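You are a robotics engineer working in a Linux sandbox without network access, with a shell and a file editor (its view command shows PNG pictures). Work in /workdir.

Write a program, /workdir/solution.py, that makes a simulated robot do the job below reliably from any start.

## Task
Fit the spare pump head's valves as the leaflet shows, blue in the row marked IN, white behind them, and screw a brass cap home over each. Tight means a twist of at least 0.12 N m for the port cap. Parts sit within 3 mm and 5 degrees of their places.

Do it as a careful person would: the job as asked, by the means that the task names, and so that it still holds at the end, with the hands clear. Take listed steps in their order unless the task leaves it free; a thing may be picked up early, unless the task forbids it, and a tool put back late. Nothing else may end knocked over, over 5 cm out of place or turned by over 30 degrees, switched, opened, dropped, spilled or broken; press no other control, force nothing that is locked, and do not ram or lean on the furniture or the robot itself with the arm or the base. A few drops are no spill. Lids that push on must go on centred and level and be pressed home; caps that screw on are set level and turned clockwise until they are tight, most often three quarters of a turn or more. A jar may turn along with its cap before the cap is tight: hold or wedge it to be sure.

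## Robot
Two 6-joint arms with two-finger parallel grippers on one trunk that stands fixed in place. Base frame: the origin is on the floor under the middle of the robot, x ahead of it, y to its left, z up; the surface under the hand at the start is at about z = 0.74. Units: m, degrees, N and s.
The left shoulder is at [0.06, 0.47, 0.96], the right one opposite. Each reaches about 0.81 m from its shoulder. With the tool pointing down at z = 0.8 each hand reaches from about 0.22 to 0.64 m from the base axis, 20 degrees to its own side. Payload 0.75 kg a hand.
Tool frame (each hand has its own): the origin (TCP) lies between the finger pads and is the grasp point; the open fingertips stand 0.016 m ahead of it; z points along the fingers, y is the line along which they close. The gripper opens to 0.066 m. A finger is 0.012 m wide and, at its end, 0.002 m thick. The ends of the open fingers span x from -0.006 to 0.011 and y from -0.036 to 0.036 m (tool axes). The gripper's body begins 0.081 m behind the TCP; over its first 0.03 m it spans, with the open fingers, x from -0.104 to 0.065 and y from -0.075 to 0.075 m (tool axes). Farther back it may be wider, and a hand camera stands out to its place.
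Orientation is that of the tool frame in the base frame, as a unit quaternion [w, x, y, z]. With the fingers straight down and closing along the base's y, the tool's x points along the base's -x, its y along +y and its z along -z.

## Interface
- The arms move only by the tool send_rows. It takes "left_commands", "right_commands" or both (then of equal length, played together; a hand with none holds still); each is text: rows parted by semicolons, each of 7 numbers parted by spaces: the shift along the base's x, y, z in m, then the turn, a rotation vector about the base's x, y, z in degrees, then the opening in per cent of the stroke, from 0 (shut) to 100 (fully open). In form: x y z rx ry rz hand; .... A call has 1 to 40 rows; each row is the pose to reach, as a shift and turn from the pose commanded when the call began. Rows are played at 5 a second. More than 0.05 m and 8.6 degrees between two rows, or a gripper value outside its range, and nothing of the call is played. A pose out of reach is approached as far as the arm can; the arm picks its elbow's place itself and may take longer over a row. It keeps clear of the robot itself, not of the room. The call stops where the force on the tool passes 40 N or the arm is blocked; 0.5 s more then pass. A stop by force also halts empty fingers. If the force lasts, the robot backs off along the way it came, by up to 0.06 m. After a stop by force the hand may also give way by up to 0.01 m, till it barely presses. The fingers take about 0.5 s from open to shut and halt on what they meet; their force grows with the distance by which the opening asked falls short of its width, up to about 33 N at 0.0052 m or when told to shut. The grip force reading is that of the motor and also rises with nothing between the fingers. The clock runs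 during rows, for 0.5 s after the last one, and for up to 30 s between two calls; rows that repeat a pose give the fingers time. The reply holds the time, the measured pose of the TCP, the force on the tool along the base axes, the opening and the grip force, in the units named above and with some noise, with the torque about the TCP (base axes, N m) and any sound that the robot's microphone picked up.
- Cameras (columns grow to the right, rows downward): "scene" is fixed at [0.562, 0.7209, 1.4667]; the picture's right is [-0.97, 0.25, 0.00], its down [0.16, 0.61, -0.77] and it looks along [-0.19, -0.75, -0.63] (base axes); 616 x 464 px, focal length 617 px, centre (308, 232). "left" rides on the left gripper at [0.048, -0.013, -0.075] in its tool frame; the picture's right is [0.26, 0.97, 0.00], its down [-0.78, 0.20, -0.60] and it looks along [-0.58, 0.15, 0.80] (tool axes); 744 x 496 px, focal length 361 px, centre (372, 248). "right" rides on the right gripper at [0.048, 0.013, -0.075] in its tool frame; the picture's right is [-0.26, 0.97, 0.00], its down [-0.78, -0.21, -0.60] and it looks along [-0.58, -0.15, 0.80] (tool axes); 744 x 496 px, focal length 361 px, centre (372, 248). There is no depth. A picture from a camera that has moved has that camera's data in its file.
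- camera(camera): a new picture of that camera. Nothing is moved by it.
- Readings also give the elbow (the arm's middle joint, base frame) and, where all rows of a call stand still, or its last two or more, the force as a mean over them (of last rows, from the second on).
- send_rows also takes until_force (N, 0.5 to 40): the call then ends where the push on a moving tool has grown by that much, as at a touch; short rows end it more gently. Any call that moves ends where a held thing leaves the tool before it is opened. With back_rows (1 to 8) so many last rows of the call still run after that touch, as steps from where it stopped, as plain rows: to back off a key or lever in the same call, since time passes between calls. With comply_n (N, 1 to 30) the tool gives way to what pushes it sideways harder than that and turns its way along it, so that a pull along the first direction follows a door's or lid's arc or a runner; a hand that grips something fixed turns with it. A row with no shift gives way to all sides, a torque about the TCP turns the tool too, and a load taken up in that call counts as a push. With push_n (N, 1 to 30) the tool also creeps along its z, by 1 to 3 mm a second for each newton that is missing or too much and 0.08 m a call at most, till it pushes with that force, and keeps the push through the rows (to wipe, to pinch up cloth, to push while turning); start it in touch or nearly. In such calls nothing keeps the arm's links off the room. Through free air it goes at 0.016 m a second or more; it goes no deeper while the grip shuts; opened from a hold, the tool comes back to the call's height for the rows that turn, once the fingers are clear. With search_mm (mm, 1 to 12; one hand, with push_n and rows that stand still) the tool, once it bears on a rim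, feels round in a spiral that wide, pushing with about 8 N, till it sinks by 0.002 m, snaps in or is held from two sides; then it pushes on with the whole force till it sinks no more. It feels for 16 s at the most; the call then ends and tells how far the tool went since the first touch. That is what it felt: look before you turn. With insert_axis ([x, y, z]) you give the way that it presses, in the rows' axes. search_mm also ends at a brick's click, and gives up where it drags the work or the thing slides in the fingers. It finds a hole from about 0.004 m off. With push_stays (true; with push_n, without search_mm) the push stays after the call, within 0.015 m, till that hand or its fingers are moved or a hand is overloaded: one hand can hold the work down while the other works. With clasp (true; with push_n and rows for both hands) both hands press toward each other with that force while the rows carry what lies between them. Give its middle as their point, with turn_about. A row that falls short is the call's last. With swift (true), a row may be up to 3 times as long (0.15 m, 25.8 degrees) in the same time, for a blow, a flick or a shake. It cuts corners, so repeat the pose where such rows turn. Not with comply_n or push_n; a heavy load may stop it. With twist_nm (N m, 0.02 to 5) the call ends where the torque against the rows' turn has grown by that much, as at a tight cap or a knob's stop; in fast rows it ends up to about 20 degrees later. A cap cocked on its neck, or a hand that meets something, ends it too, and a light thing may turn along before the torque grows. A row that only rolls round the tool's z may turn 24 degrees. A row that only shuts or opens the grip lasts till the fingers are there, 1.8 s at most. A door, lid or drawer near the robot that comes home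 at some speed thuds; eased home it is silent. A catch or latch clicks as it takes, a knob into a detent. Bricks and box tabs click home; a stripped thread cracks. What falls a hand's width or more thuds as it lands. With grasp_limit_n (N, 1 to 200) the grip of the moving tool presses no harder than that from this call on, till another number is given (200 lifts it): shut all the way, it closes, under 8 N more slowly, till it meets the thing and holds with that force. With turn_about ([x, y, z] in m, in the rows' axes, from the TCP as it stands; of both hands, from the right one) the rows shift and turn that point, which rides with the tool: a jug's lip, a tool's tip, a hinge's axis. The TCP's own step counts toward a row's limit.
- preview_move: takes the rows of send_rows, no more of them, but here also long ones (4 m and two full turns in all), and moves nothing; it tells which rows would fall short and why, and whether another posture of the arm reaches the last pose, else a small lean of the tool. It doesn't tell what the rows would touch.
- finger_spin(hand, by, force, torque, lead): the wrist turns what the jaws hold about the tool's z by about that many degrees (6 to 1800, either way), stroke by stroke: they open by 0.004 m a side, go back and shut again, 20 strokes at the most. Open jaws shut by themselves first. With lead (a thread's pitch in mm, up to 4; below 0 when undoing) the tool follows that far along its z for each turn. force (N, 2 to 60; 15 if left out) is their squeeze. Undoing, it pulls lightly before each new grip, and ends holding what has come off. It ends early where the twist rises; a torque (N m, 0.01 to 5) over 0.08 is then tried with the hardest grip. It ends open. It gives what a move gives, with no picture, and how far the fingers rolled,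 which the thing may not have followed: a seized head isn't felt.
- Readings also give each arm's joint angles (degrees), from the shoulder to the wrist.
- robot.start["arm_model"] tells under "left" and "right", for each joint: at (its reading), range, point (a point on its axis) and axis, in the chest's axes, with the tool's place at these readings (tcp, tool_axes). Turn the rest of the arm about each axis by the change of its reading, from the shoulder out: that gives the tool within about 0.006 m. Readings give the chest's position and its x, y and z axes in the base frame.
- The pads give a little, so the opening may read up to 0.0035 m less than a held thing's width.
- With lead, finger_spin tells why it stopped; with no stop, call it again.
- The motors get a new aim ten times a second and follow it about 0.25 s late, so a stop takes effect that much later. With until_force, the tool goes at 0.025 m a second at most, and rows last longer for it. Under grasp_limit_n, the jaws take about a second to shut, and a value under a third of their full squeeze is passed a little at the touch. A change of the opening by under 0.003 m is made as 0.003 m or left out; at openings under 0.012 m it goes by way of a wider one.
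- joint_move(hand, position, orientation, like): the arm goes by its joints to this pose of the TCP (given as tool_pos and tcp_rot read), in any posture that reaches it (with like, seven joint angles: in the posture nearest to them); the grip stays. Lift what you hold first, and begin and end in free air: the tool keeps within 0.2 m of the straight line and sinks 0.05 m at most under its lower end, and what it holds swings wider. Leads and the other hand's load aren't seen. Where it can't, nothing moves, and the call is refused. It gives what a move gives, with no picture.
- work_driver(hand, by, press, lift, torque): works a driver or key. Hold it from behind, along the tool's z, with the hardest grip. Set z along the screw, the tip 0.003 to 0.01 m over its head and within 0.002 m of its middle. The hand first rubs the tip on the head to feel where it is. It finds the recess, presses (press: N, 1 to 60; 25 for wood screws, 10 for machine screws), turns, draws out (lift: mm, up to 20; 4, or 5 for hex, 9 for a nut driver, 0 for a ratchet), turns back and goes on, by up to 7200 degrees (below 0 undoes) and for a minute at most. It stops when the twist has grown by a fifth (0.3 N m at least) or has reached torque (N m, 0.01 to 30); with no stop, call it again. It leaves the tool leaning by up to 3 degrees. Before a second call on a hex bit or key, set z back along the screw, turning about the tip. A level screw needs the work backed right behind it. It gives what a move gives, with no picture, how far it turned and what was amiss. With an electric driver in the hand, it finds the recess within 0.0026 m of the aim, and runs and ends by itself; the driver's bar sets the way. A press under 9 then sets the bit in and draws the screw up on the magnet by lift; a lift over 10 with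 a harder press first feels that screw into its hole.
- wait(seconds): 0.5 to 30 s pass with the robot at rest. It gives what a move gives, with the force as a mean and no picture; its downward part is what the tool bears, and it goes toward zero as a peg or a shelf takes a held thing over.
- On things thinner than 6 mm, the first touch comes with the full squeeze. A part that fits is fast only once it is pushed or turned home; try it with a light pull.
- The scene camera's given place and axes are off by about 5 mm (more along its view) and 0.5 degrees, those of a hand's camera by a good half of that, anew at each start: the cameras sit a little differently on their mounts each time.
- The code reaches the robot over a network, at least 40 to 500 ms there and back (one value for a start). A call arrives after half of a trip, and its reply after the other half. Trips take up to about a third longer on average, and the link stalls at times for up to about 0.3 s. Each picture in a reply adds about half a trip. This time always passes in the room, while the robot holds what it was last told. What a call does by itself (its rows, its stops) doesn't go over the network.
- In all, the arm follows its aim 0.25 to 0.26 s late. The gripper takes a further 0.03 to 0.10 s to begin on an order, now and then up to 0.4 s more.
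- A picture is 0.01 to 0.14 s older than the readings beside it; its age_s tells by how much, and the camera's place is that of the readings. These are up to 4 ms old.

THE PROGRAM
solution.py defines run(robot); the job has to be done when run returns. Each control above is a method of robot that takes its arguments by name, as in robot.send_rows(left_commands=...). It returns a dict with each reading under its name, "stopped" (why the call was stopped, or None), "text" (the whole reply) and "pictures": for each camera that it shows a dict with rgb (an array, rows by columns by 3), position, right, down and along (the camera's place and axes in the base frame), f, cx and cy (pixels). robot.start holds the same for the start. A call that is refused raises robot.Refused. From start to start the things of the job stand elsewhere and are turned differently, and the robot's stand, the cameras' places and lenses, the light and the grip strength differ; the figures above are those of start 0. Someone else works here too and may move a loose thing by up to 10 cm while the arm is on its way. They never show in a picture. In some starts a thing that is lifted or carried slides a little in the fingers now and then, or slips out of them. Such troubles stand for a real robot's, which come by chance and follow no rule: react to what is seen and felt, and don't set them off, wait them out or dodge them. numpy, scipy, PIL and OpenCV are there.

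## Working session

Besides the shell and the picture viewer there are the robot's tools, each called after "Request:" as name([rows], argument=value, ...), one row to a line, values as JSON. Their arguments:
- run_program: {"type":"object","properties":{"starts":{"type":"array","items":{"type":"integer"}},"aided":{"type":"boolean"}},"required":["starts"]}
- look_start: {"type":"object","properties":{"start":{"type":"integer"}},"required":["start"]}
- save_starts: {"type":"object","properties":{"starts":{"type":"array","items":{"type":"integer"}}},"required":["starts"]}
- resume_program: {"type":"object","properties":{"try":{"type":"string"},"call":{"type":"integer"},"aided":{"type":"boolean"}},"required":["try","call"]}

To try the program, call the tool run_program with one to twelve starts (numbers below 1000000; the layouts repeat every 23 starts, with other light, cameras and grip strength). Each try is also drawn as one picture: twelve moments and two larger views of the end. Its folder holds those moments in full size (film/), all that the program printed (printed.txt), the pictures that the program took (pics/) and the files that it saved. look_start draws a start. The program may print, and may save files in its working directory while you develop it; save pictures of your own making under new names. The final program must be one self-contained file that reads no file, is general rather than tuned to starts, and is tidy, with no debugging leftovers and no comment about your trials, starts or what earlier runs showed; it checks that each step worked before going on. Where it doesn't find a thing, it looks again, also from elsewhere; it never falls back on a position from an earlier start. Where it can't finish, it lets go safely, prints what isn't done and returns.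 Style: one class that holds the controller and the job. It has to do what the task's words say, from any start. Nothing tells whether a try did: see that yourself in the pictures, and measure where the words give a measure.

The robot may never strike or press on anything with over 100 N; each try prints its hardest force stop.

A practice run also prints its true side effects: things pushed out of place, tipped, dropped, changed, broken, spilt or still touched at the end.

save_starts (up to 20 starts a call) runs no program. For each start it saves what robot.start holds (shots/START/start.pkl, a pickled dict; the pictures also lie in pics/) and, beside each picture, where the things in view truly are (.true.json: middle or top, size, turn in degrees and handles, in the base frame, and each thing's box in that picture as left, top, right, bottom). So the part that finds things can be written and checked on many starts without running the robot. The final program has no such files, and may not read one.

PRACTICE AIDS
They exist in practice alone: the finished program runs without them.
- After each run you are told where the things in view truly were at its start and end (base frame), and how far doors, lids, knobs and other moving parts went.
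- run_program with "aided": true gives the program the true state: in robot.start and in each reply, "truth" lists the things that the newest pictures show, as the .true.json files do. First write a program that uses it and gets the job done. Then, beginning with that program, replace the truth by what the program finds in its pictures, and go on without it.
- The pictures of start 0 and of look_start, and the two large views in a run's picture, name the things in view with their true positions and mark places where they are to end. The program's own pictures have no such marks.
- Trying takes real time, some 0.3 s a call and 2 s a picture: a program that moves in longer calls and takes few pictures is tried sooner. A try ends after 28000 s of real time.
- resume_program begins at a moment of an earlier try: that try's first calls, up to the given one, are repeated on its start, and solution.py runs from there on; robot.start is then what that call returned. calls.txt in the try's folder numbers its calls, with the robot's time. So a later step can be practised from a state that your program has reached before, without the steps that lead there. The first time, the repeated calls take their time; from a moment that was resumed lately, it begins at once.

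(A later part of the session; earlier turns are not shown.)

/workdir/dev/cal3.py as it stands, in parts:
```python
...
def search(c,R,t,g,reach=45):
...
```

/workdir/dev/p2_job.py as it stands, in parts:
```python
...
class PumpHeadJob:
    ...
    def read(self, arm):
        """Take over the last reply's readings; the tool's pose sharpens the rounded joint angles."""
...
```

Request:
run_program(starts=[4,5,6,7,8,9,10,11,12,13,14,19])

```text
start 4: the program ran to its end; ended at 333 s after 238 calls; force stops 0; side effects: none; picture: runs/019_start4/film.png
truly, at the start (base frame, m): inlet valve middle [0.406, 0.248, 0.753], turned -151.0 degrees; inlet valve middle [0.517, 0.246, 0.753], turned -119.0 degrees; inlet valve middle [0.531, 0.194, 0.753], turned -89.0 degrees; outlet valve middle [0.3, 0.03, 0.753], turned -167.0 degrees; outlet valve middle [0.341, -0.007, 0.753], turned -111.0 degrees; outlet valve middle [0.369, -0.038, 0.753], turned -60.0 degrees; port cap middle [0.47, 0.288, 0.751], turned -140.0 degrees; port cap middle [0.342, 0.227, 0.751], turned -50.0 degrees; port cap middle [0.412, 0.173, 0.751], turned -147.0 degrees; port cap middle [0.328, 0.155, 0.751], turned -164.0 degrees; port cap middle [0.3, 0.101, 0.751], turned -135.0 degrees; port cap middle [0.236, 0.044, 0.751], turned -122.0 degrees; leaflet middle [0.662, -0.043, 0.873], turned -136.0 degrees; brown mailer right front ear middle [0.594, 0.491, 0.741], turned to -0.0 degrees (shut 90.0, open 0.0); brown mailer right inner wall middle [0.595, 0.376, 0.741], turned to -0.0 degrees (shut 90.0, open 0.0); brown mailer right wall top middle [0.619, 0.4, 0.741], turned to -0.0 degrees (shut 90.0, open 0.0)
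truly, at the end (base frame, m): port cap middle [0.45, 0.076, 0.788], turned -168.0 degrees; port cap middle [0.484, 0.11, 0.788], turned -137.0 degrees; port cap middle [0.486, 0.04, 0.788], turned -108.0 degrees; port cap middle [0.52, 0.074, 0.788], turned -139.0 degrees; port cap middle [0.452, 0.007, 0.788], turned 156.0 degrees; port cap middle [0.416, 0.042, 0.788], turned 36.0 degrees; tap lever middle [0.43, -0.453, 1.02], turned to -0.0 degrees (shut 0.0, open 90.0); nozzle kit box middle [0.576, 0.265, 0.75], turned -42.0 degrees
truly, parts that move: brown mailer right front ear turns from 90 (shut) to 0 (open) degrees: -0 at the start, -0 to -0 on the way, -0 at the end; brown mailer right inner wall turns from 90 (shut) to 0 (open) degrees: -0 at the start, -0 to -0 on the way, -0 at the end; brown mailer right wall top turns from 90 (shut) to 0 (open) degrees: -0 at the start, -0 to -0 on the way, -0 at the end; tap lever turns from 0 (shut) to 90 (open) degrees: -0 at the start, -0 to -0 on the way, -0 at the end
Setback: the cap does not go into its port.
real 663 filled 6 caps 6

start 5: the program ran to its end; ended at 239 s after 176 calls; force stops 0; side effects: none; picture: runs/019_start5/film.png
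truly, at the start (base frame, m): inlet valve middle [0.53, 0.221, 0.753], turned -130.0 degrees; inlet valve middle [0.567, 0.143, 0.753], turned -117.0 degrees; inlet valve middle [0.645, 0.099, 0.753], turned -111.0 degrees; outlet valve middle [0.363, -0.044, 0.753], turned -147.0 degrees; outlet valve middle [0.403, -0.098, 0.753], turned -108.0 degrees; outlet valve middle [0.459, -0.14, 0.753], turned -76.0 degrees; port cap middle [0.462, 0.247, 0.751], turned -148.0 degrees; port cap middle [0.454, 0.183, 0.751], turned -141.0 degrees; port cap middle [0.432, 0.128, 0.751], turned -138.0 degrees; port cap middle [0.38, 0.11, 0.751], turned -121.0 degrees; port cap middle [0.319, 0.07, 0.751], turned -136.0 degrees; port cap middle [0.283, 0.022, 0.751], turned 150.0 degrees; brown mailer right inner wall middle [0.63, 0.34, 0.741], turned to -0.0 degrees (shut 90.0, open 0.0); nozzle kit box middle [0.612, 0.23, 0.75], turned -42.0 degrees; leaflet middle [0.69, -0.114, 0.873], turned -130.0 degrees; brown mailer right front ear middle [0.63, 0.455, 0.741], turned to -0.0 degrees (shut 90.0, open 0.0)
truly, at the end (base frame, m): inlet valve middle [0.452, 0.007, 0.773], turned -141.0 degrees; inlet valve middle [0.486, 0.04, 0.773], turned -129.0 degrees; inlet valve middle [0.52, 0.074, 0.773], turned -145.0 degrees; outlet valve middle [0.359, -0.045, 0.753], turned -140.0 degrees; outlet valve middle [0.555, 0.039, 0.773], turned -62.0 degrees; outlet valve middle [0.487, -0.029, 0.773], turned -31.0 degrees; port cap middle [0.462, 0.247, 0.751], turned -148.0 degrees; port cap middle [0.454, 0.183, 0.751], turned -141.0 degrees; port cap middle [0.432, 0.128, 0.751], turned -138.0 degrees; port cap middle [0.38, 0.11, 0.751], turned -121.0 degrees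; port cap middle [0.319, 0.07, 0.751], turned -136.0 degrees; port cap middle [0.285, 0.024, 0.751], turned 148.0 degrees; tap lever middle [0.465, -0.489, 1.02], turned to -0.0 degrees (shut 0.0, open 90.0); nozzle kit box middle [0.612, 0.23, 0.75], turned -42.0 degrees
truly, parts that move: brown mailer right inner wall turns from 90 (shut) to 0 (open) degrees: -0 at the start, -0 to -0 on the way, -0 at the end; brown mailer right front ear turns from 90 (shut) to 0 (open) degrees: -0 at the start, -0 to -0 on the way, -0 at the end; brown mailer right wall top turns from 90 (shut) to 0 (open) degrees: -0 at the start, -0 to -0 on the way, -0 at the end; brown mailer right lid wing turns from 90 (shut) to 0 (open) degrees: 0 at the start, 0 to 0 on the way, 0 at the end; brown mailer right outer wall turns from 90 (shut) to 0 (open) degrees: -0 at the start, -0 to -0 on the way, -0 at the end; brown mailer right back ear turns from 90 (shut) to 0 (open) degrees: 0 at the start, 0 to 0 on the way, 0 at the end; tap lever turns from 0 (shut) to 90 (open) degrees: -0 at the start, -0 to -0 on the way, -0 at the end
Setback: the white valve does not sit in its pocket.
Setback: the white valve does not go into its pocket.
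Setback: the left arm was stopped: out of reach.
Setback: the left arm was stopped: out of reach.
SETBACK the left arm was stopped: out of reach
real 467 filled 4 caps 0

start 6: the program ran to its end; ended at 418 s after 260 calls; force stops 0; side effects: none; picture: runs/019_start6/film.png
truly, at the start (base frame, m): inlet valve middle [0.565, 0.165, 0.753], turned 41.0 degrees; inlet valve middle [0.637, 0.13, 0.753], turned -138.0 degrees; inlet valve middle [0.664, 0.087, 0.753], turned -91.0 degrees; outlet valve middle [0.36, -0.043, 0.753], turned -147.0 degrees; outlet valve middle [0.4, -0.086, 0.753], turned -120.0 degrees; outlet valve middle [0.447, -0.127, 0.753], turned -61.0 degrees; port cap middle [0.414, 0.25, 0.751], turned -102.0 degrees; port cap middle [0.488, 0.203, 0.751], turned -160.0 degrees; port cap middle [0.448, 0.153, 0.751], turned -153.0 degrees; port cap middle [0.363, 0.119, 0.751], turned -116.0 degrees; port cap middle [0.315, 0.062, 0.751], turned -127.0 degrees; port cap middle [0.327, -0.01, 0.751], turned -125.0 degrees; nozzle kit box middle [0.612, 0.23, 0.75], turned -42.0 degrees; leaflet middle [0.695, -0.114, 0.873], turned -140.0 degrees; brown mailer right inner wall middle [0.63, 0.34, 0.741], turned to -0.0 degrees (shut 90.0, open 0.0); tap lever middle [0.465, -0.489, 1.02], turned to -0.0 degrees (shut 0.0, open 90.0)
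truly, at the end (base frame, m): inlet valve middle [0.452, 0.006, 0.773], turned -77.0 degrees; outlet valve middle [0.487, -0.029, 0.773], turned 0.0 degrees; port cap middle [0.521, 0.005, 0.788], turned 150.0 degrees; port cap middle [0.429, 0.182, 0.754], turned -159.0 degrees; port cap middle [0.555, 0.039, 0.788], turned -131.0 degrees; port cap middle [0.487, -0.029, 0.788], turned -89.0 degrees; port cap middle [0.52, 0.074, 0.788], turned -135.0 degrees; port cap middle [0.486, 0.04, 0.788], turned -109.0 degrees; tap lever middle [0.465, -0.489, 1.02], turned to -0.0 degrees (shut 0.0, open 90.0)
truly, parts that move: brown mailer right inner wall turns from 90 (shut) to 0 (open) degrees: -0 at the start, -0 to -0 on the way, -0 at the end; tap lever turns from 0 (shut) to 90 (open) degrees: -0 at the start, -0 to -0 on the way, -0 at the end; brown mailer right lid wing turns from 90 (shut) to 0 (open) degrees: 0 at the start, 0 to 0 on the way, 0 at the end; brown mailer right wall top turns from 90 (shut) to 0 (open) degrees: -0 at the start, -0 to -0 on the way, -0 at the end
Setback: the left arm was stopped: stopped in row 8 (left hand): the held thing left the tool; the commanded pose is now the measured one.
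Setback: a cap is no longer where it was.
Setback: a cap is no longer where it was.
Setback: a cap is no longer where it was.
real 744 filled 6 caps 5

start 7: the program ran to its end; ended at 286 s after 204 calls; force stops 0; side effects: none; picture: runs/019_start7/film.png
truly, at the start (base frame, m): inlet valve middle [0.47, 0.171, 0.753], turned -135.0 degrees; inlet valve middle [0.592, 0.144, 0.753], turned -142.0 degrees; inlet valve middle [0.626, 0.115, 0.753], turned -84.0 degrees; outlet valve middle [0.345, -0.014, 0.753], turned -115.0 degrees; outlet valve middle [0.559, -0.081, 0.753], turned -101.0 degrees; outlet valve middle [0.485, -0.153, 0.753], turned -105.0 degrees; port cap middle [0.441, 0.233, 0.751], turned -172.0 degrees; port cap middle [0.515, 0.203, 0.751], turned -133.0 degrees; port cap middle [0.438, 0.131, 0.751], turned 137.0 degrees; port cap middle [0.391, 0.102, 0.751], turned -133.0 degrees; port cap middle [0.334, 0.054, 0.751], turned -99.0 degrees; port cap middle [0.289, 0.019, 0.751], turned -116.0 degrees; nozzle kit box middle [0.612, 0.23, 0.75], turned -42.0 degrees; tap lever middle [0.465, -0.489, 1.02], turned to -0.0 degrees (shut 0.0, open 90.0); brown mailer right inner wall middle [0.63, 0.34, 0.741], turned to -0.0 degrees (shut 90.0, open 0.0); leaflet middle [0.728, -0.134, 0.873], turned -139.0 degrees
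truly, at the end (base frame, m): inlet valve middle [0.486, 0.04, 0.773], turned -156.0 degrees; inlet valve middle [0.452, 0.007, 0.773], turned -92.0 degrees; port cap middle [0.52, 0.074, 0.788], turned 99.0 degrees; port cap middle [0.521, 0.005, 0.788], turned -149.0 degrees; port cap middle [0.486, 0.04, 0.788], turned 94.0 degrees; port cap middle [0.555, 0.039, 0.788], turned 168.0 degrees; port cap middle [0.487, -0.029, 0.788], turned -87.0 degrees; port cap middle [0.452, 0.006, 0.788], turned -83.0 degrees; tap lever middle [0.465, -0.489, 1.02], turned to -0.0 degrees (shut 0.0, open 90.0)
truly, parts that move: tap lever turns from 0 (shut) to 90 (open) degrees: -0 at the start, -0 to -0 on the way, -0 at the end; brown mailer right inner wall turns from 90 (shut) to 0 (open) degrees: -0 at the start, -0 to -0 on the way, -0 at the end; brown mailer right wall top turns from 90 (shut) to 0 (open) degrees: -0 at the start, -0 to -0 on the way, -0 at the end; brown mailer right lid wing turns from 90 (shut) to 0 (open) degrees: 0 at the start, 0 to 0 on the way, 0 at the end; brown mailer right back ear turns from 90 (shut) to 0 (open) degrees: 0 at the start, 0 to 0 on the way, 0 at the end
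real 599 filled 6 caps 6

start 8: the program ran to its end; ended at 319 s after 200 calls; force stops 0; side effects: none; picture: runs/019_start8/film.png
truly, at the start (base frame, m): inlet valve middle [0.474, 0.268, 0.753], turned -150.0 degrees; inlet valve middle [0.579, 0.221, 0.753], turned -117.0 degrees; inlet valve middle [0.587, 0.152, 0.753], turned -110.0 degrees; outlet valve middle [0.309, 0.03, 0.753], turned 117.0 degrees; outlet valve middle [0.338, -0.009, 0.753], turned -122.0 degrees; outlet valve middle [0.385, -0.052, 0.753], turned -101.0 degrees; port cap middle [0.394, 0.319, 0.751], turned -134.0 degrees; port cap middle [0.297, 0.218, 0.751], turned -142.0 degrees; port cap middle [0.422, 0.232, 0.751], turned -147.0 degrees; port cap middle [0.325, 0.168, 0.751], turned 115.0 degrees; port cap middle [0.262, 0.118, 0.751], turned -138.0 degrees; port cap middle [0.232, 0.051, 0.751], turned -131.0 degrees; brown mailer right inner wall middle [0.559, 0.411, 0.741], turned to -0.0 degrees (shut 90.0, open 0.0); leaflet middle [0.631, -0.035, 0.873], turned -135.0 degrees; nozzle kit box middle [0.541, 0.301, 0.75], turned -42.0 degrees; brown mailer right wall top middle [0.583, 0.435, 0.741], turned to -0.0 degrees (shut 90.0, open 0.0)
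truly, at the end (base frame, m): inlet valve middle [0.381, 0.077, 0.773], turned -132.0 degrees; port cap middle [0.449, 0.145, 0.788], turned 105.0 degrees; port cap middle [0.484, 0.11, 0.788], turned -77.0 degrees; port cap middle [0.45, 0.076, 0.788], turned -106.0 degrees; port cap middle [0.415, 0.111, 0.788], turned -166.0 degrees; port cap middle [0.381, 0.077, 0.788], turned -40.0 degrees; port cap middle [0.416, 0.042, 0.788], turned -25.0 degrees; tap lever middle [0.394, -0.418, 1.02], turned to -0.0 degrees (shut 0.0, open 90.0); nozzle kit box middle [0.541, 0.301, 0.75], turned -42.0 degrees; brown mailer right inner wall middle [0.559, 0.411, 0.741], turned to -0.0 degrees (shut 90.0, open 0.0)
truly, parts that move: brown mailer right inner wall turns from 90 (shut) to 0 (open) degrees: -0 at the start, -0 to -0 on the way, -0 at the end; brown mailer right wall top turns from 90 (shut) to 0 (open) degrees: -0 at the start, -0 to -0 on the way, -0 at the end; tap lever turns from 0 (shut) to 90 (open) degrees: -0 at the start, -0 to -0 on the way, -0 at the end; brown mailer right lid wing turns from 90 (shut) to 0 (open) degrees: 0 at the start, 0 to 0 on the way, 0 at the end
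real 596 filled 6 caps 6

start 9: the program ran to its end; ended at 351 s after 230 calls; force stops 1, the hardest at 40 N; side effects: none; picture: runs/019_start9/film.png
truly, at the start (base frame, m): inlet valve middle [0.382, 0.232, 0.753], turned 68.0 degrees; inlet valve middle [0.522, 0.305, 0.753], turned -88.0 degrees; inlet valve middle [0.631, 0.2, 0.753], turned -76.0 degrees; outlet valve middle [0.324, 0.043, 0.753], turned 0.0 degrees; outlet valve middle [0.353, -0.002, 0.753], turned -114.0 degrees; outlet valve middle [0.404, -0.027, 0.753], turned -65.0 degrees; port cap middle [0.381, 0.3, 0.751], turned -129.0 degrees; port cap middle [0.48, 0.328, 0.751], turned -143.0 degrees; port cap middle [0.415, 0.265, 0.751], turned -126.0 degrees; port cap middle [0.337, 0.203, 0.751], turned -158.0 degrees; port cap middle [0.281, 0.166, 0.751], turned -131.0 degrees; port cap middle [0.315, 0.122, 0.751], turned -108.0 degrees; leaflet middle [0.66, -0.013, 0.873], turned -140.0 degrees; nozzle kit box middle [0.576, 0.336, 0.75], turned -42.0 degrees; brown mailer right inner wall middle [0.595, 0.446, 0.741], turned to -0.0 degrees (shut 90.0, open 0.0); tap lever middle [0.429, -0.383, 1.02], turned to -0.0 degrees (shut 0.0, open 90.0)
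truly, at the end (base frame, m): inlet valve middle [0.416, 0.113, 0.773], turned 15.0 degrees; port cap middle [0.416, 0.112, 0.788], turned 140.0 degrees; port cap middle [0.452, 0.077, 0.788], turned 139.0 degrees; port cap middle [0.45, 0.146, 0.788], turned -105.0 degrees; port cap middle [0.52, 0.145, 0.788], turned -135.0 degrees; port cap middle [0.484, 0.18, 0.788], turned -78.0 degrees; port cap middle [0.486, 0.111, 0.788], turned -45.0 degrees; tap lever middle [0.429, -0.383, 1.02], turned to -0.0 degrees (shut 0.0, open 90.0); nozzle kit box middle [0.576, 0.336, 0.75], turned -42.0 degrees
truly, parts that move: brown mailer right inner wall turns from 90 (shut) to 0 (open) degrees: -0 at the start, -0 to -0 on the way, -0 at the end; tap lever turns from 0 (shut) to 90 (open) degrees: -0 at the start, -0 to -0 on the way, -0 at the end; brown mailer right wall top turns from 90 (shut) to 0 (open) degrees: -0 at the start, -0 to -0 on the way, -0 at the end; brown mailer right lid wing turns from 90 (shut) to 0 (open) degrees: 0 at the start, 0 to 0 on the way, 0 at the end; brown mailer right outer wall turns from 90 (shut) to 0 (open) degrees: -0 at the start, -0 to -0 on the way, -0 at the end; brown mailer right front ear turns from 90 (shut) to 0 (open) degrees: -0 at the start, -0 to -0 on the way, -0 at the end
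Setback: the cap does not go into its port.
real 689 filled 6 caps 6

start 10: the program ran to its end; ended at 370 s after 208 calls; force stops 0; side effects: none; picture: runs/019_start10/film.png
truly, at the start (base frame, m): inlet valve middle [0.538, 0.22, 0.753], turned 70.0 degrees; inlet valve middle [0.574, 0.161, 0.753], turned -96.0 degrees; inlet valve middle [0.687, 0.122, 0.753], turned -97.0 degrees; outlet valve middle [0.351, -0.07, 0.753], turned -132.0 degrees; outlet valve middle [0.36, -0.027, 0.753], turned -132.0 degrees; outlet valve middle [0.483, -0.131, 0.753], turned -117.0 degrees; port cap middle [0.45, 0.227, 0.751], turned -126.0 degrees; port cap middle [0.354, 0.146, 0.751], turned -154.0 degrees; port cap middle [0.466, 0.171, 0.751], turned -137.0 degrees; port cap middle [0.406, 0.085, 0.751], turned -148.0 degrees; port cap middle [0.315, 0.096, 0.751], turned 147.0 degrees; port cap middle [0.288, 0.051, 0.751], turned -121.0 degrees; nozzle kit box middle [0.612, 0.23, 0.75], turned -42.0 degrees; brown mailer right inner wall middle [0.63, 0.34, 0.741], turned to -0.0 degrees (shut 90.0, open 0.0); tap lever middle [0.465, -0.489, 1.02], turned to -0.0 degrees (shut 0.0, open 90.0); brown mailer right wall top middle [0.654, 0.364, 0.741], turned to -0.0 degrees (shut 90.0, open 0.0)
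truly, at the end (base frame, m): inlet valve middle [0.452, 0.006, 0.773], turned 58.0 degrees; inlet valve middle [0.52, 0.074, 0.773], turned -135.0 degrees; port cap middle [0.452, 0.006, 0.788], turned -145.0 degrees; port cap middle [0.487, -0.029, 0.788], turned -149.0 degrees; port cap middle [0.52, 0.074, 0.788], turned 164.0 degrees; port cap middle [0.555, 0.039, 0.788], turned -132.0 degrees; port cap middle [0.486, 0.04, 0.788], turned -172.0 degrees; port cap middle [0.521, 0.005, 0.788], turned -61.0 degrees; tap lever middle [0.465, -0.489, 1.02], turned to -0.0 degrees (shut 0.0, open 90.0)
truly, parts that move: brown mailer right inner wall turns from 90 (shut) to 0 (open) degrees: -0 at the start, -0 to -0 on the way, -0 at the end; tap lever turns from 0 (shut) to 90 (open) degrees: -0 at the start, -0 to -0 on the way, -0 at the end; brown mailer right wall top turns from 90 (shut) to 0 (open) degrees: -0 at the start, -0 to -0 on the way, -0 at the end; brown mailer right back ear turns from 90 (shut) to 0 (open) degrees: 0 at the start, 0 to 0 on the way, 0 at the end; brown mailer right lid wing turns from 90 (shut) to 0 (open) degrees: 0 at the start, 0 to 0 on the way, 0 at the end; brown mailer right outer wall turns from 90 (shut) to 0 (open) degrees: -0 at the start, -0 to -0 on the way, -0 at the end
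real 631 filled 6 caps 6

start 11: the program ran to its end; ended at 451 s after 291 calls; force stops 0; side effects: none; picture: runs/019_start11/film.png
truly, at the start (base frame, m): inlet valve middle [0.487, 0.239, 0.753], turned -109.0 degrees; inlet valve middle [0.6, 0.164, 0.753], turned -138.0 degrees; inlet valve middle [0.623, 0.107, 0.753], turned -63.0 degrees; outlet valve middle [0.333, -0.031, 0.753], turned -144.0 degrees; outlet valve middle [0.377, -0.068, 0.753], turned 45.0 degrees; outlet valve middle [0.413, -0.109, 0.753], turned -89.0 degrees; port cap middle [0.413, 0.273, 0.751], turned 168.0 degrees; port cap middle [0.445, 0.199, 0.751], turned -132.0 degrees; port cap middle [0.381, 0.175, 0.751], turned -123.0 degrees; port cap middle [0.326, 0.15, 0.751], turned -124.0 degrees; port cap middle [0.302, 0.089, 0.751], turned -129.0 degrees; port cap middle [0.254, 0.175, 0.751], turned -111.0 degrees; nozzle kit box middle [0.576, 0.265, 0.75], turned -42.0 degrees; brown mailer right inner wall middle [0.595, 0.376, 0.741], turned to -0.0 degrees (shut 90.0, open 0.0); leaflet middle [0.686, -0.082, 0.873], turned -128.0 degrees; brown mailer right wall top middle [0.619, 0.4, 0.741], turned to -0.0 degrees (shut 90.0, open 0.0)
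truly, at the end (base frame, m): inlet valve middle [0.416, 0.042, 0.773], turned -95.0 degrees; outlet valve middle [0.452, 0.006, 0.773], turned -110.0 degrees; port cap middle [0.484, 0.11, 0.788], turned 163.0 degrees; port cap middle [0.443, 0.2, 0.751], turned -132.0 degrees; port cap middle [0.452, 0.007, 0.788], turned 154.0 degrees; port cap middle [0.486, 0.04, 0.788], turned -170.0 degrees; port cap middle [0.45, 0.076, 0.788], turned -106.0 degrees; port cap middle [0.52, 0.074, 0.788], turned -75.0 degrees; tap lever middle [0.43, -0.453, 1.02], turned to -0.0 degrees (shut 0.0, open 90.0); nozzle kit box middle [0.576, 0.265, 0.75], turned -42.0 degrees; brown mailer right inner wall middle [0.595, 0.376, 0.741], turned to -0.0 degrees (shut 90.0, open 0.0)
truly, parts that move: brown mailer right inner wall turns from 90 (shut) to 0 (open) degrees: -0 at the start, -0 to -0 on the way, -0 at the end; brown mailer right wall top turns from 90 (shut) to 0 (open) degrees: -0 at the start, -0 to -0 on the way, -0 at the end; brown mailer right lid wing turns from 90 (shut) to 0 (open) degrees: 0 at the start, 0 to 0 on the way, 0 at the end; brown mailer right back ear turns from 90 (shut) to 0 (open) degrees: 0 at the start, 0 to 0 on the way, 0 at the end; brown mailer right outer wall turns from 90 (shut) to 0 (open) degrees: -0 at the start, -0 to -0 on the way, -0 at the end; brown mailer right front ear turns from 90 (shut) to 0 (open) degrees: -0 at the start, -0 to -0 on the way, -0 at the end; tap lever turns from 0 (shut) to 90 (open) degrees: -0 at the start, -0 to -0 on the way, -0 at the end
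Setback: the cap does not go into its port.
Setback: the cap does not go into its port.
Setback: the cap does not go into its port.
Setback: the cap does not go into its port.
real 812 filled 6 caps 5

start 12: the program ran to its end; ended at 366 s after 221 calls; force stops 0; side effects: none; picture: runs/019_start12/film.png
truly, at the start (base frame, m): inlet valve middle [0.589, 0.222, 0.753], turned -130.0 degrees; inlet valve middle [0.634, 0.194, 0.753], turned -110.0 degrees; inlet valve middle [0.682, 0.169, 0.753], turned -107.0 degrees; outlet valve middle [0.371, 0.013, 0.753], turned 53.0 degrees; outlet valve middle [0.381, -0.037, 0.753], turned -100.0 degrees; outlet valve middle [0.471, -0.058, 0.753], turned -120.0 degrees; port cap middle [0.528, 0.29, 0.751], turned -166.0 degrees; port cap middle [0.464, 0.265, 0.751], turned -110.0 degrees; port cap middle [0.444, 0.19, 0.751], turned 155.0 degrees; port cap middle [0.391, 0.222, 0.751], turned -119.0 degrees; port cap middle [0.355, 0.139, 0.751], turned -141.0 degrees; port cap middle [0.298, 0.19, 0.751], turned -126.0 degrees; nozzle kit box middle [0.612, 0.301, 0.75], turned -42.0 degrees; leaflet middle [0.716, -0.051, 0.873], turned -125.0 degrees; brown mailer right inner wall middle [0.63, 0.411, 0.741], turned to -0.0 degrees (shut 90.0, open 0.0); brown mailer right wall top middle [0.654, 0.435, 0.741], turned to -0.0 degrees (shut 90.0, open 0.0)
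truly, at the end (base frame, m): inlet valve middle [0.486, 0.111, 0.773], turned -151.0 degrees; port cap middle [0.521, 0.076, 0.788], turned -170.0 degrees; port cap middle [0.487, 0.042, 0.788], turned -171.0 degrees; port cap middle [0.486, 0.111, 0.788], turned 135.0 degrees; port cap middle [0.452, 0.077, 0.788], turned -160.0 degrees; port cap middle [0.52, 0.145, 0.788], turned -134.0 degrees; port cap middle [0.555, 0.11, 0.788], turned -77.0 degrees; tap lever middle [0.465, -0.418, 1.02], turned to -0.0 degrees (shut 0.0, open 90.0)
truly, parts that move: brown mailer right inner wall turns from 90 (shut) to 0 (open) degrees: -0 at the start, -0 to -0 on the way, -0 at the end; brown mailer right wall top turns from 90 (shut) to 0 (open) degrees: -0 at the start, -0 to -0 on the way, -0 at the end; brown mailer right lid wing turns from 90 (shut) to 0 (open) degrees: 0 at the start, 0 to 0 on the way, 0 at the end; brown mailer right back ear turns from 90 (shut) to 0 (open) degrees: 0 at the start, 0 to 0 on the way, 0 at the end; brown mailer right outer wall turns from 90 (shut) to 0 (open) degrees: -0 at the start, -0 to -0 on the way, -0 at the end; brown mailer right front ear turns from 90 (shut) to 0 (open) degrees: -0 at the start, -0 to -0 on the way, -0 at the end; tap lever turns from 0 (shut) to 90 (open) degrees: -0 at the start, -0 to -0 on the way, -0 at the end
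Setback: the cap does not go into its port.
real 695 filled 6 caps 6

start 13: the program ran to its end; ended at 135 s after 71 calls; force stops 0; side effects: none; picture: runs/019_start13/film.png
truly, at the start (base frame, m): inlet valve middle [0.576, 0.158, 0.753], turned -130.0 degrees; inlet valve middle [0.653, 0.128, 0.753], turned -120.0 degrees; inlet valve middle [0.661, 0.078, 0.753], turned -82.0 degrees; outlet valve middle [0.358, -0.048, 0.753], turned -51.0 degrees; outlet valve middle [0.398, -0.084, 0.753], turned -110.0 degrees; outlet valve middle [0.457, -0.136, 0.753], turned -70.0 degrees; port cap middle [0.474, 0.253, 0.751], turned -104.0 degrees; port cap middle [0.436, 0.195, 0.751], turned -115.0 degrees; port cap middle [0.47, 0.154, 0.751], turned -144.0 degrees; port cap middle [0.386, 0.101, 0.751], turned -109.0 degrees; port cap middle [0.358, 0.04, 0.751], turned 85.0 degrees; port cap middle [0.316, 0.002, 0.751], turned 143.0 degrees; nozzle kit box middle [0.612, 0.23, 0.75], turned -42.0 degrees; brown mailer right inner wall middle [0.63, 0.34, 0.741], turned to -0.0 degrees (shut 90.0, open 0.0); brown mailer right wall top middle [0.654, 0.364, 0.741], turned to -0.0 degrees (shut 90.0, open 0.0); brown mailer right front ear middle [0.63, 0.455, 0.741], turned to -0.0 degrees (shut 90.0, open 0.0)
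truly, at the end (base frame, m): inlet valve middle [0.576, 0.158, 0.753], turned -130.0 degrees; inlet valve middle [0.729, 0.094, 0.753], turned -123.0 degrees; inlet valve middle [0.52, 0.074, 0.773], turned -120.0 degrees; outlet valve middle [0.358, -0.048, 0.753], turned -51.0 degrees; outlet valve middle [0.398, -0.084, 0.753], turned -110.0 degrees; outlet valve middle [0.457, -0.136, 0.753], turned -70.0 degrees; port cap middle [0.474, 0.253, 0.751], turned -104.0 degrees; port cap middle [0.436, 0.195, 0.751], turned -115.0 degrees; port cap middle [0.47, 0.154, 0.751], turned -144.0 degrees; port cap middle [0.386, 0.101, 0.751], turned -109.0 degrees; port cap middle [0.358, 0.04, 0.751], turned 85.0 degrees; port cap middle [0.316, 0.002, 0.751], turned 143.0 degrees; tap lever middle [0.465, -0.489, 1.02], turned to -0.0 degrees (shut 0.0, open 90.0)
truly, parts that move: brown mailer right inner wall turns from 90 (shut) to 0 (open) degrees: -0 at the start, -0 to -0 on the way, -0 at the end; brown mailer right wall top turns from 90 (shut) to 0 (open) degrees: -0 at the start, -0 to -0 on the way, -0 at the end; brown mailer right front ear turns from 90 (shut) to 0 (open) degrees: -0 at the start, -0 to -0 on the way, -0 at the end; tap lever turns from 0 (shut) to 90 (open) degrees: -0 at the start, -0 to -0 on the way, -0 at the end; brown mailer right lid wing turns from 90 (shut) to 0 (open) degrees: 0 at the start, 0 to 0 on the way, 0 at the end; brown mailer right back ear turns from 90 (shut) to 0 (open) degrees: 0 at the start, 0 to 0 on the way, 0 at the end
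Setback: a blue valve is no longer where it was.
Setback: a pose is out of reach.
Setback: a pose is out of reach.
Setback: a pose is out of reach.
real 294 filled 1 caps 0

start 14: the program ran to its end; ended at 395 s after 272 calls; force stops 0; side effects: none; picture: runs/019_start14/film.png
truly, at the start (base frame, m): inlet valve middle [0.568, 0.151, 0.753], turned 55.0 degrees; inlet valve middle [0.609, 0.107, 0.753], turned -116.0 degrees; inlet valve middle [0.661, 0.079, 0.753], turned -90.0 degrees; outlet valve middle [0.318, -0.028, 0.753], turned 52.0 degrees; outlet valve middle [0.409, -0.123, 0.753], turned -111.0 degrees; outlet valve middle [0.464, -0.155, 0.753], turned -56.0 degrees; port cap middle [0.548, 0.21, 0.751], turned -125.0 degrees; port cap middle [0.407, 0.177, 0.751], turned -146.0 degrees; port cap middle [0.5, 0.159, 0.751], turned -146.0 degrees; port cap middle [0.375, 0.118, 0.751], turned -156.0 degrees; port cap middle [0.357, 0.024, 0.751], turned -130.0 degrees; port cap middle [0.292, 0.045, 0.751], turned -125.0 degrees; nozzle kit box middle [0.612, 0.23, 0.75], turned -42.0 degrees; leaflet middle [0.717, -0.096, 0.873], turned -135.0 degrees; brown mailer right inner wall middle [0.63, 0.341, 0.741], turned to -0.0 degrees (shut 90.0, open 0.0); brown mailer right wall top middle [0.654, 0.365, 0.741], turned to -0.0 degrees (shut 90.0, open 0.0)
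truly, at the end (base frame, m): inlet valve middle [0.452, 0.007, 0.773], turned -72.0 degrees; port cap middle [0.521, 0.005, 0.788], turned -128.0 degrees; port cap middle [0.353, 0.14, 0.754], turned 71.0 degrees; port cap middle [0.486, 0.04, 0.788], turned -171.0 degrees; port cap middle [0.555, 0.039, 0.788], turned -130.0 degrees; port cap middle [0.487, -0.029, 0.788], turned -164.0 degrees; port cap middle [0.52, 0.074, 0.788], turned -74.0 degrees; tap lever middle [0.465, -0.489, 1.02], turned to -0.0 degrees (shut 0.0, open 90.0)
truly, parts that move: brown mailer right inner wall turns from 90 (shut) to 0 (open) degrees: -0 at the start, -0 to -0 on the way, -0 at the end; brown mailer right wall top turns from 90 (shut) to 0 (open) degrees: -0 at the start, -0 to -0 on the way, -0 at the end; tap lever turns from 0 (shut) to 90 (open) degrees: -0 at the start, -0 to -0 on the way, -0 at the end; brown mailer right lid wing turns from 90 (shut) to 0 (open) degrees: 0 at the start, 0 to 0 on the way, 0 at the end; brown mailer right outer wall turns from 90 (shut) to 0 (open) degrees: -0 at the start, -0 to -0 on the way, -0 at the end
Setback: a white valve is no longer where it was.
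Setback: the cap does not go into its port.
Setback: the cap does not go into its port.
Setback: the left arm was stopped: stopped in row 5 (left hand): the held thing left the tool; the commanded pose is now the measured one.
real 754 filled 6 caps 5

start 19: the program ran to its end; ended at 385 s after 232 calls; force stops 0; side effects: none; picture: runs/019_start19/film.png
truly, at the start (base frame, m): inlet valve middle [0.531, 0.206, 0.753], turned -109.0 degrees; inlet valve middle [0.6, 0.24, 0.753], turned -130.0 degrees; inlet valve middle [0.625, -0.003, 0.753], turned -79.0 degrees; outlet valve middle [0.401, 0.007, 0.753], turned -149.0 degrees; outlet valve middle [0.437, -0.051, 0.753], turned -144.0 degrees; outlet valve middle [0.591, -0.048, 0.753], turned -87.0 degrees; port cap middle [0.514, 0.278, 0.751], turned -134.0 degrees; port cap middle [0.461, 0.214, 0.751], turned -128.0 degrees; port cap middle [0.485, 0.15, 0.751], turned -137.0 degrees; port cap middle [0.412, 0.129, 0.751], turned -139.0 degrees; port cap middle [0.37, 0.089, 0.751], turned -129.0 degrees; brown mailer right inner wall middle [0.665, 0.376, 0.741], turned to -0.0 degrees (shut 90.0, open 0.0); brown mailer right front ear middle [0.665, 0.491, 0.741], turned to -0.0 degrees (shut 90.0, open 0.0); nozzle kit box middle [0.647, 0.265, 0.75], turned -42.0 degrees; brown mailer right wall top middle [0.689, 0.4, 0.741], turned to -0.0 degrees (shut 90.0, open 0.0); brown mailer right outer wall middle [0.714, 0.425, 0.741], turned to -0.0 degrees (shut 90.0, open 0.0)
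truly, at the end (base frame, m): inlet valve middle [0.555, 0.11, 0.773], turned -130.0 degrees; inlet valve middle [0.487, 0.042, 0.773], turned -85.0 degrees; port cap middle [0.487, 0.042, 0.788], turned 155.0 degrees; port cap middle [0.521, 0.076, 0.788], turned -110.0 degrees; port cap middle [0.59, 0.074, 0.788], turned -123.0 degrees; port cap middle [0.523, 0.007, 0.788], turned 118.0 degrees; port cap middle [0.556, 0.041, 0.788], turned 180.0 degrees; port cap middle [0.555, 0.11, 0.788], turned -135.0 degrees; tap lever middle [0.5, -0.453, 1.02], turned to -0.0 degrees (shut 0.0, open 90.0)
truly, parts that move: brown mailer right inner wall turns from 90 (shut) to 0 (open) degrees: -0 at the start, -0 to -0 on the way, -0 at the end; brown mailer right front ear turns from 90 (shut) to 0 (open) degrees: -0 at the start, -0 to -0 on the way, -0 at the end; brown mailer right wall top turns from 90 (shut) to 0 (open) degrees: -0 at the start, -0 to -0 on the way, -0 at the end; brown mailer right outer wall turns from 90 (shut) to 0 (open) degrees: -0 at the start, -0 to -0 on the way, -0 at the end; tap lever turns from 0 (shut) to 90 (open) degrees: -0 at the start, -0 to -0 on the way, -0 at the end; brown mailer right lid wing turns from 90 (shut) to 0 (open) degrees: 0 at the start, 0 to 0 on the way, 0 at the end
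real 722 filled 6 caps 6
```

```bash
cd /workdir
cat > dev/ctx.sh <<'E'
#!/bin/bash
# ctx.sh run pattern before [nth]
grep -v "miss\|  look" runs/$1/log.txt | grep -m${4:-1} -B$3 "$2" | tail -$(($3+1)) | cut -c1-175
E
chmod +x dev/ctx.sh; for s in 4 9 11 12 14; do echo == $s; dev/ctx.sh 019_start$s "does not go into its port" 7; done
```

```text
== 4
 224 #165   fit cap_o True 0.64 92 [-47.7 -28.2 52.7] yaw 114.6 lean 1.4 moved [-0.6 1.2 -0.0 -0.4 -0.2 -0.0]
 226 #166    l  1 tip [-48.0 -23.6 65.7] h117.3 t18.7 w21.2 F [-1.9 0.8 2.3] Tz 0.07
 227 #167    l  1 tip [-48.1 -23.1 65.2] h117.5 t18.8 w21.2 F [2.9 -3.9 -1.1] Tz 0.02
 227 #168    l  1 tip [-48.5 -26.0 63.0] h117.2 t18.3 w21.2 F [3.5 -2.9 -2.6] Tz 0.06
 228 #169    l  1 tip [-47.2 -23.4 64.4] h117.3 t18.9 w21.2 F [5.5 -5.2 -3.6] Tz 0.03
 229 #170    l  1 tip [-48.7 -25.1 64.8] h117.3 t18.6 w21.2 F [-8.2 6.0 1.5] Tz -0.01
 231 #171    l  6 tip [-48.8 -22.7 57.4] h117.4 t19.0 w21.2 F [-5.6 2.6 10.0] Tz 0.0
 231 #171 SETBACK the cap does not go into its port
== 9
 220 #149    l  1 tip [50.0 23.0 62.7] h154.9 t17.4 w21.1 F [-7.5 10.0 -0.4] Tz -0.06
 220 #150    l  1 tip [50.3 24.7 63.8] h155.3 t17.5 w21.1 F [-7.6 9.3 0.7] Tz -0.01
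 221 #151    l  1 tip [49.4 25.5 64.3] h154.8 t17.7 w21.1 F [3.3 -4.7 -0.4] Tz 0.1
 222 #152    l  1 tip [49.9 25.4 63.2] h155.1 t17.9 w21.1 F [4.6 -5.4 0.3] Tz 0.0
 223 #153    l  1 tip [49.8 23.3 63.3] h155.0 t17.7 w21.1 F [-0.4 1.0 -3.9] Tz -0.07
 224 #154    l  1 tip [49.0 26.1 63.6] h155.0 t17.7 w21.1 F [-5.4 6.8 1.8] Tz 0.03
 226 #155    l  5 tip [48.7 26.6 57.2] h155.0 t18.1 w21.1 F [-3.1 1.0 11.6] Tz 0.08
 226 #155 SETBACK the cap does not go into its port
== 11
 172 #116   fit cap_o True 0.68 89 [-49.5 22.4 51.5] yaw 121.0 lean 0.8 moved [-0.0 0.2 -0.0 -0.1 0.0 -0.2]
 172 #116   fit cap_o True 0.75 87 [-51.3 24.9 49.2] yaw 120.4 lean 0.3 moved [-0.5 -0.7 -0.6 3.0 0.2 -2.5]
 173 #117    l  1 tip [-46.6 23.5 66.8] h119.0 t17.1 w21.1 F [-10.6 10.7 0.3] Tz -0.02
 174 #118    l  1 tip [-46.0 23.3 66.2] h118.7 t17.0 w21.1 F [10.6 -10.8 -2.3] Tz 0.03
 175 #119    l  1 tip [-46.1 23.3 66.4] h118.8 t17.1 w21.1 F [12.5 -9.8 -1.1] Tz 0.04
 176 #120    l  1 tip [-45.6 23.2 66.3] h118.9 t17.1 w21.1 F [10.2 -10.8 -2.3] Tz 0.05
 178 #121    l  5 tip [-46.6 24.4 59.6] h118.8 t17.7 w21.1 F [0.2 -1.0 8.6] Tz 0.05
 178 #121 SETBACK the cap does not go into its port
== 12
 305 #188   fit cap_o True 0.76 93 [-12.6 -169.1 -0.1] yaw 136.0 lean 0.1 moved [-0.0 -0.1 -2.6 1.3 -0.0 -0.1]
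 309 #189    l  10 tip [45.2 -27.4 68.1] h155.4 t15.1 w21.2 F [-6.4 7.7 1.7] Tz 0.11
 309 #190   sight True 0.62 170 [0.1 -0.0 -0.0 0.2 0.7 -0.0]
 309 #190   fit cap_o True 0.72 93 [46.9 -27.5 52.6] yaw 152.8 lean 0.6 moved [-0.0 -0.1 -0.0 -0.1 -0.0 0.2]
 309 #190   fit cap_o True 0.72 94 [47.1 -27.5 52.9] yaw 152.6 lean 0.2 moved [-0.5 -0.3 -0.2 -0.2 -0.2 0.5]
 311 #191    l  1 tip [45.7 -24.3 63.8] h155.2 t15.2 w21.2 F [-7.2 8.7 1.9] Tz 0.03
 313 #192    l  5 tip [45.8 -21.1 59.1] h155.2 t15.8 w21.2 F [-0.9 1.0 12.8] Tz 0.07
 313 #192 SETBACK the cap does not go into its port
== 14
 314 #217   fit cap_o True 0.61 107 [47.1 -27.2 48.3] yaw 110.5 lean 2.7 moved [0.4 2.4 0.2 -1.2 -0.0 -3.2]
 315 #218    l  1 tip [48.5 -22.9 65.3] h110.5 t20.6 w20.8 F [10.4 -11.7 -2.4] Tz 0.09
 316 #219    l  1 tip [47.8 -22.5 67.3] h110.2 t20.9 w20.8 F [6.5 -9.3 -4.4] Tz 0.02
 317 #220    l  1 tip [47.3 -25.0 66.6] h110.5 t20.3 w20.8 F [2.3 -3.0 -4.2] Tz -0.05
 318 #221    l  1 tip [47.4 -24.6 67.1] h110.5 t20.4 w20.8 F [2.4 -3.3 -2.0] Tz 0.07
 319 #222    l  1 tip [47.6 -23.7 67.6] h110.3 t20.7 w20.8 F [2.1 -2.6 -4.4] Tz -0.01
 320 #223    l  5 tip [47.6 -21.3 61.8] h110.1 t21.3 w20.8 F [-1.2 -0.1 8.7] Tz 0.07
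 320 #223 SETBACK the cap does not go into its port
```

```bash
cd /workdir; cat > dev/capstat.py <<'E'
import re,sys,glob,numpy as np
P=[(x,y) for y in (-25,25) for x in (-48,0,48)]
for f in sorted(glob.glob(f'runs/{sys.argv[1]}_start*/log.txt')):
    L=open(f).read().split('\n'); i=0
    for i,l in enumerate(L):
        m=re.search(r'PLAN (\w+) cap .* port (\d) tilt (\S+)',l)
        if not m: continue
        port=np.array(P[int(m[2])]); tips=[]; fits=[]; res='?'
        for k in L[i+1:]:
            if 'CHECKPOINT' in k or 'SETBACK' in k: res='FAIL' if 'go into' in k else 'ok' if 'CHECK' in k else 'other'; break
            t=re.search(r' [lr] +(\d+) tip \[(\S+) (\S+) (\S+)\] h(\S+) t(\S+) w(\S+)',k)
            if t: tips.append([float(x) for x in t.groups()])
            t=re.search(r'fit cap_o \w+ (\S+) \d+ \[(\S+) (\S+) (\S+)\].*lean (\S+) moved \[(.*)\]',k)
            if t and float(t[4])>30: fits.append((len(tips),[float(x) for x in t.groups()[:5]],t[6]))
        if len(fits)<2: continue
        n=fits[1][0]; T=np.array(tips[n-1:]); 
        j=next((j for j in range(1,len(T)) if T[j,0]>=3),None)
        if j is None: continue
        h=np.radians(T[j,4]); R=np.array([[np.cos(h),np.sin(h)],[-np.sin(h),np.cos(h)]])
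        firm,slid=fits[0][1],fits[1][1]; use=slid if slid[0]>firm[0]+.05 else firm
        off=np.array(use[1:4])-T[0,1:4]
        a=T[j-1,1:4]+off; b=T[j,1:4]+off
        print(f[13:-8].ljust(5),m[1][0],m[2],m[3][:2],res.ljust(4),'n',j-1,'above %5.1f %5.1f z%.1f'%(*(R@(a[:2]-port)),a[2]),' down %5.1f %5.1f z%.1f'%(*(R@(b[:2]-port)),b[2]),'share %.2f %.2f'%(firm[0],slid[0]),'slid',fits[1][2] if use is slid else '')
E
python3 dev/capstat.py 019
```

```text
t10   l 3 30 ok   n 1 above   0.2   0.1 z49.9  down   0.6  -0.2 z37.8 share 0.59 0.64 slid 
t10   l 4 33 ok   n 3 above   0.8  -1.3 z50.8  down   1.1  -0.9 z37.9 share 0.63 0.65 slid 
t10   l 5 33 ok   n 1 above   0.8  -0.2 z51.1  down   0.5   0.7 z37.5 share 0.69 0.70 slid 
t10   l 0 18 ok   n 3 above   0.1  -0.9 z49.1  down   0.9  -0.2 z37.3 share 0.56 0.50 slid 
t10   l 1 18 ok   n 1 above  -0.6  -1.3 z48.0  down  -0.1  -0.8 z35.1 share 0.64 0.65 slid 
t10   l 2 18 ?    n 2 above   0.1  -0.3 z47.6  down   0.1   0.6 z36.3 share 0.54 0.57 slid 
t11   l 3 18 FAIL n 4 above   1.2  -0.9 z49.5  down   2.8  -0.6 z42.8 share 0.68 0.75 slid -0.5 -0.7 -0.6 3.0 0.2 -2.5
t11   l 3 18 FAIL n 5 above  -1.0   0.4 z49.5  down   4.1  -0.8 z44.6 share 0.69 0.74 slid 
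t11   l 3 18 ok   n 1 above  -0.2   0.3 z49.5  down   0.7  -0.4 z37.2 share 0.72 0.73 slid 
t11   l 4 21 FAIL n 3 above   0.5   0.5 z49.2  down   4.1  -1.6 z41.7 share 0.60 0.75 slid 0.2 -2.3 -1.9 2.0 -0.1 -1.4
t11   l 4 21 ok   n 1 above  -0.3   0.8 z47.4  down  -0.0  -0.1 z37.3 share 0.73 0.74 slid 
t11   l 5 18 ok   n 1 above  -1.1  -0.8 z49.6  down  -0.4  -0.3 z35.9 share 0.71 0.75 slid 
t11   l 0 15 ok   n 3 above  -0.6   0.4 z48.2  down   0.9   0.3 z37.0 share 0.66 0.70 slid 
t11   l 1 12 ok   n 1 above  -0.7   0.0 z48.9  down   0.0   0.1 z37.3 share 0.63 0.66 slid 
t11   l 2 15 FAIL n 2 above   1.2   0.1 z49.1  down   1.7  -3.4 z43.0 share 0.61 0.70 slid 0.3 -2.8 0.3 0.9 0.2 0.2
t12   l 3 18 ok   n 2 above   0.8  -0.4 z47.4  down   0.1   0.0 z35.3 share 0.77 0.79 slid 
t12   l 4 18 ok   n 2 above   0.3  -0.6 z49.7  down   0.5  -0.4 z36.4 share 0.81 0.81 slid 
t12   l 5 18 ok   n 1 above   0.0   0.0 z48.6  down   0.1   0.3 z36.6 share 0.79 0.80 slid 
t12   l 0 15 ok   n 1 above  -0.1  -1.2 z49.4  down   0.5  -0.5 z36.8 share 0.76 0.78 slid 
t12   l 1 15 ok   n 2 above  -0.1  -0.2 z47.7  down  -0.6   0.3 z35.6 share 0.76 0.76 slid 
t12   l 2 15 FAIL n 1 above   0.8  -0.3 z48.3  down   2.0  -3.2 z43.6 share 0.72 0.72 slid 
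t12   l 2 15 ?    n 3 above  -1.7   0.2 z47.4  down  -1.4  -0.8 z37.1 share 0.73 0.76 slid 
t14   l 3 30 ok   n 1 above   0.2  -1.0 z48.7  down   0.4  -0.6 z37.2 share 0.66 0.66 slid 
t14   l 4 30 ok   n 1 above  -0.1  -0.2 z49.2  down   0.6  -0.4 z36.8 share 0.65 0.65 slid 
t14   r 5 18 ok   n 3 above  -0.1  -0.4 z48.2  down  -0.7   0.0 z36.9 share 0.67 0.69 slid 
t14   l 0 18 ok   n 3 above  -0.9  -0.4 z48.1  down  -0.2  -0.4 z37.0 share 0.62 0.64 slid 
t14   l 1 21 ok   n 1 above  -0.2  -1.0 z50.2  down   0.0  -0.6 z37.1 share 0.69 0.71 slid 
t14   l 2 18 FAIL n 5 above  -0.2   0.4 z48.9  down   2.1  -0.4 z43.1 share 0.47 0.61 slid 0.4 2.4 0.2 -1.2 -0.0 -3.2
t14   l 2 18 FAIL n 3 above   1.1   0.0 z48.0  down   2.9  -0.5 z41.9 share 0.62 0.62 slid 
t19   l 3 30 ok   n 3 above  -0.1  -0.3 z48.2  down  -0.2  -0.1 z36.7 share 0.70 0.71 slid 
t19   l 4 33 ok   n 2 above  -0.7  -1.0 z48.1  down  -0.6  -1.1 z37.0 share 0.62 0.70 slid 0.3 1.5 0.0 -0.3 0.1 -1.9
t19   l 5 30 ok   n 2 above   0.0  -0.1 z47.1  down   0.5  -1.1 z35.6 share 0.68 0.68 slid 
t19   l 0 18 ok   n 1 above  -0.0   0.1 z49.0  down  -0.2   0.2 z37.2 share 0.71 0.72 slid 
t19   l 1 18 ok   n 5 above  -0.3  -0.1 z48.9  down  -0.8   1.2 z36.0 share 0.73 0.75 slid 
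t19   l 2 15 ?    n 3 above  -0.1   0.0 z46.3  down   0.9   0.1 z36.1 share 0.68 0.73 slid 
t4    l 3 18 ok   n 5 above  -0.7  -0.2 z48.7  down  -0.9  -0.6 z37.0 share 0.57 0.64 slid -0.6 1.5 -0.4 -0.3 -0.2 -0.2
t4    l 4 21 ok   n 2 above  -0.5   0.3 z48.9  down   0.3   0.5 z36.7 share 0.59 0.59 slid 
t4    l 5 15 ok   n 1 above  -0.7   0.7 z49.8  down  -0.3  -0.2 z37.2 share 0.54 0.67 slid 0.1 1.0 1.4 -1.9 -0.0 1.1
t4    l 0 18 FAIL n 5 above  -0.0   0.8 z49.4  down   2.1  -0.2 z42.0 share 0.61 0.64 slid 
t4    l 0 15 ok   n 1 above  -1.3  -0.9 z49.4  down  -1.3  -0.5 z35.9 share 0.64 0.68 slid 
t4    l 1 12 ok   n 5 above  -0.6  -0.0 z48.4  down  -0.3   0.3 z36.5 share 0.55 0.55 slid 
t4    l 2 30 ?    n 4 above   1.6  -0.9 z49.8  down   1.5  -0.3 z37.3 share 0.56 0.59 slid 
t6    l 3 27 ok   n 1 above  -0.2  -1.4 z49.1  down   0.9  -1.3 z37.7 share 0.77 0.78 slid 
t6    l 4 33 ok   n 4 above  -0.1   0.1 z48.8  down   0.1  -0.9 z36.8 share 0.83 0.84 slid 
t6    l 5 30 ok   n 6 above   1.0  -0.4 z49.6  down   0.8  -1.0 z36.1 share 0.82 0.83 slid 
t6    l 0 15 ok   n 5 above  -1.4   0.2 z49.5  down  -0.7  -0.2 z37.9 share 0.56 0.79 slid -0.5 3.1 -0.5 -0.9 -0.2 -3.4
t6    l 1 18 ok   n 4 above  -0.0   0.7 z48.8  down   0.4   0.1 z37.4 share 0.83 0.83 slid 
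t7    l 3 30 ok   n 1 above   0.2  -0.1 z49.6  down   1.0  -0.3 z38.1 share 0.61 0.61 slid 
t7    l 4 33 ok   n 1 above   0.2   1.2 z49.6  down   0.7   0.6 z37.2 share 0.64 0.65 slid 
t7    l 5 30 ok   n 6 above   2.1  -1.7 z51.4  down   1.0  -0.4 z37.7 share 0.65 0.67 slid 
t7    l 0 18 ok   n 2 above  -0.3   0.3 z47.6  down  -0.7   0.2 z36.9 share 0.62 0.65 slid 
t7    l 1 15 ok   n 1 above   0.3  -0.2 z50.1  down  -0.0  -0.9 z37.3 share 0.62 0.63 slid 
t7    l 2 15 ?    n 3 above  -1.3   0.6 z48.7  down  -0.3  -0.1 z36.1 share 0.45 0.61 slid 0.3 4.6 -0.6 -1.2 -0.0 -3.6
t8    l 3 18 ok   n 2 above  -0.0   0.1 z49.1  down  -0.3  -0.2 z37.3 share 0.69 0.72 slid 
t8    l 4 18 ok   n 2 above   0.4  -0.7 z47.3  down   0.6  -0.7 z37.8 share 0.47 0.67 slid 0.3 -0.0 0.4 -0.5 -0.1 -2.2
t8    l 5 27 ok   n 1 above   0.6   0.2 z48.4  down   0.4  -0.3 z36.1 share 0.62 0.63 slid 
t8    l 0 18 ok   n 1 above  -1.4   0.6 z48.8  down  -1.3   0.7 z35.9 share 0.63 0.65 slid 
t8    l 1 18 ok   n 1 above  -0.0  -0.6 z48.3  down  -0.0  -1.2 z36.8 share 0.68 0.69 slid 
t8    l 2 18 ?    n 4 above  -0.1  -0.8 z47.9  down   0.3  -0.9 z35.6 share 0.61 0.62 slid 
t9    l 3 18 ok   n 3 above  -1.0  -0.2 z48.0  down  -0.1  -0.2 z36.6 share 0.73 0.79 slid -0.1 1.3 -0.5 -0.4 -0.1 -0.2
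t9    l 4 18 ok   n 1 above  -0.9   0.0 z49.3  down  -0.3   0.3 z36.6 share 0.76 0.79 slid 
t9    l 5 18 FAIL n 6 above   0.5  -1.8 z49.4  down   1.0  -2.1 z43.0 share 0.75 0.75 slid 
t9    l 5 18 ok   n 1 above   0.5   0.3 z48.4  down   0.2  -0.1 z37.0 share 0.80 0.80 slid 
t9    l 0 18 ok   n 2 above  -0.8  -0.1 z48.6  down  -0.7   0.1 z37.1 share 0.66 0.72 slid -0.5 1.3 -0.3 -0.6 -0.3 -0.0
t9    l 1 12 ok   n 1 above  -0.6   0.4 z48.8  down   0.1  -0.0 z37.1 share 0.71 0.73 slid 
t9    l 2 18 ?    n 1 above   0.3   0.8 z48.7  down   0.6   0.2 z36.8 share 0.64 0.68 slid 
```

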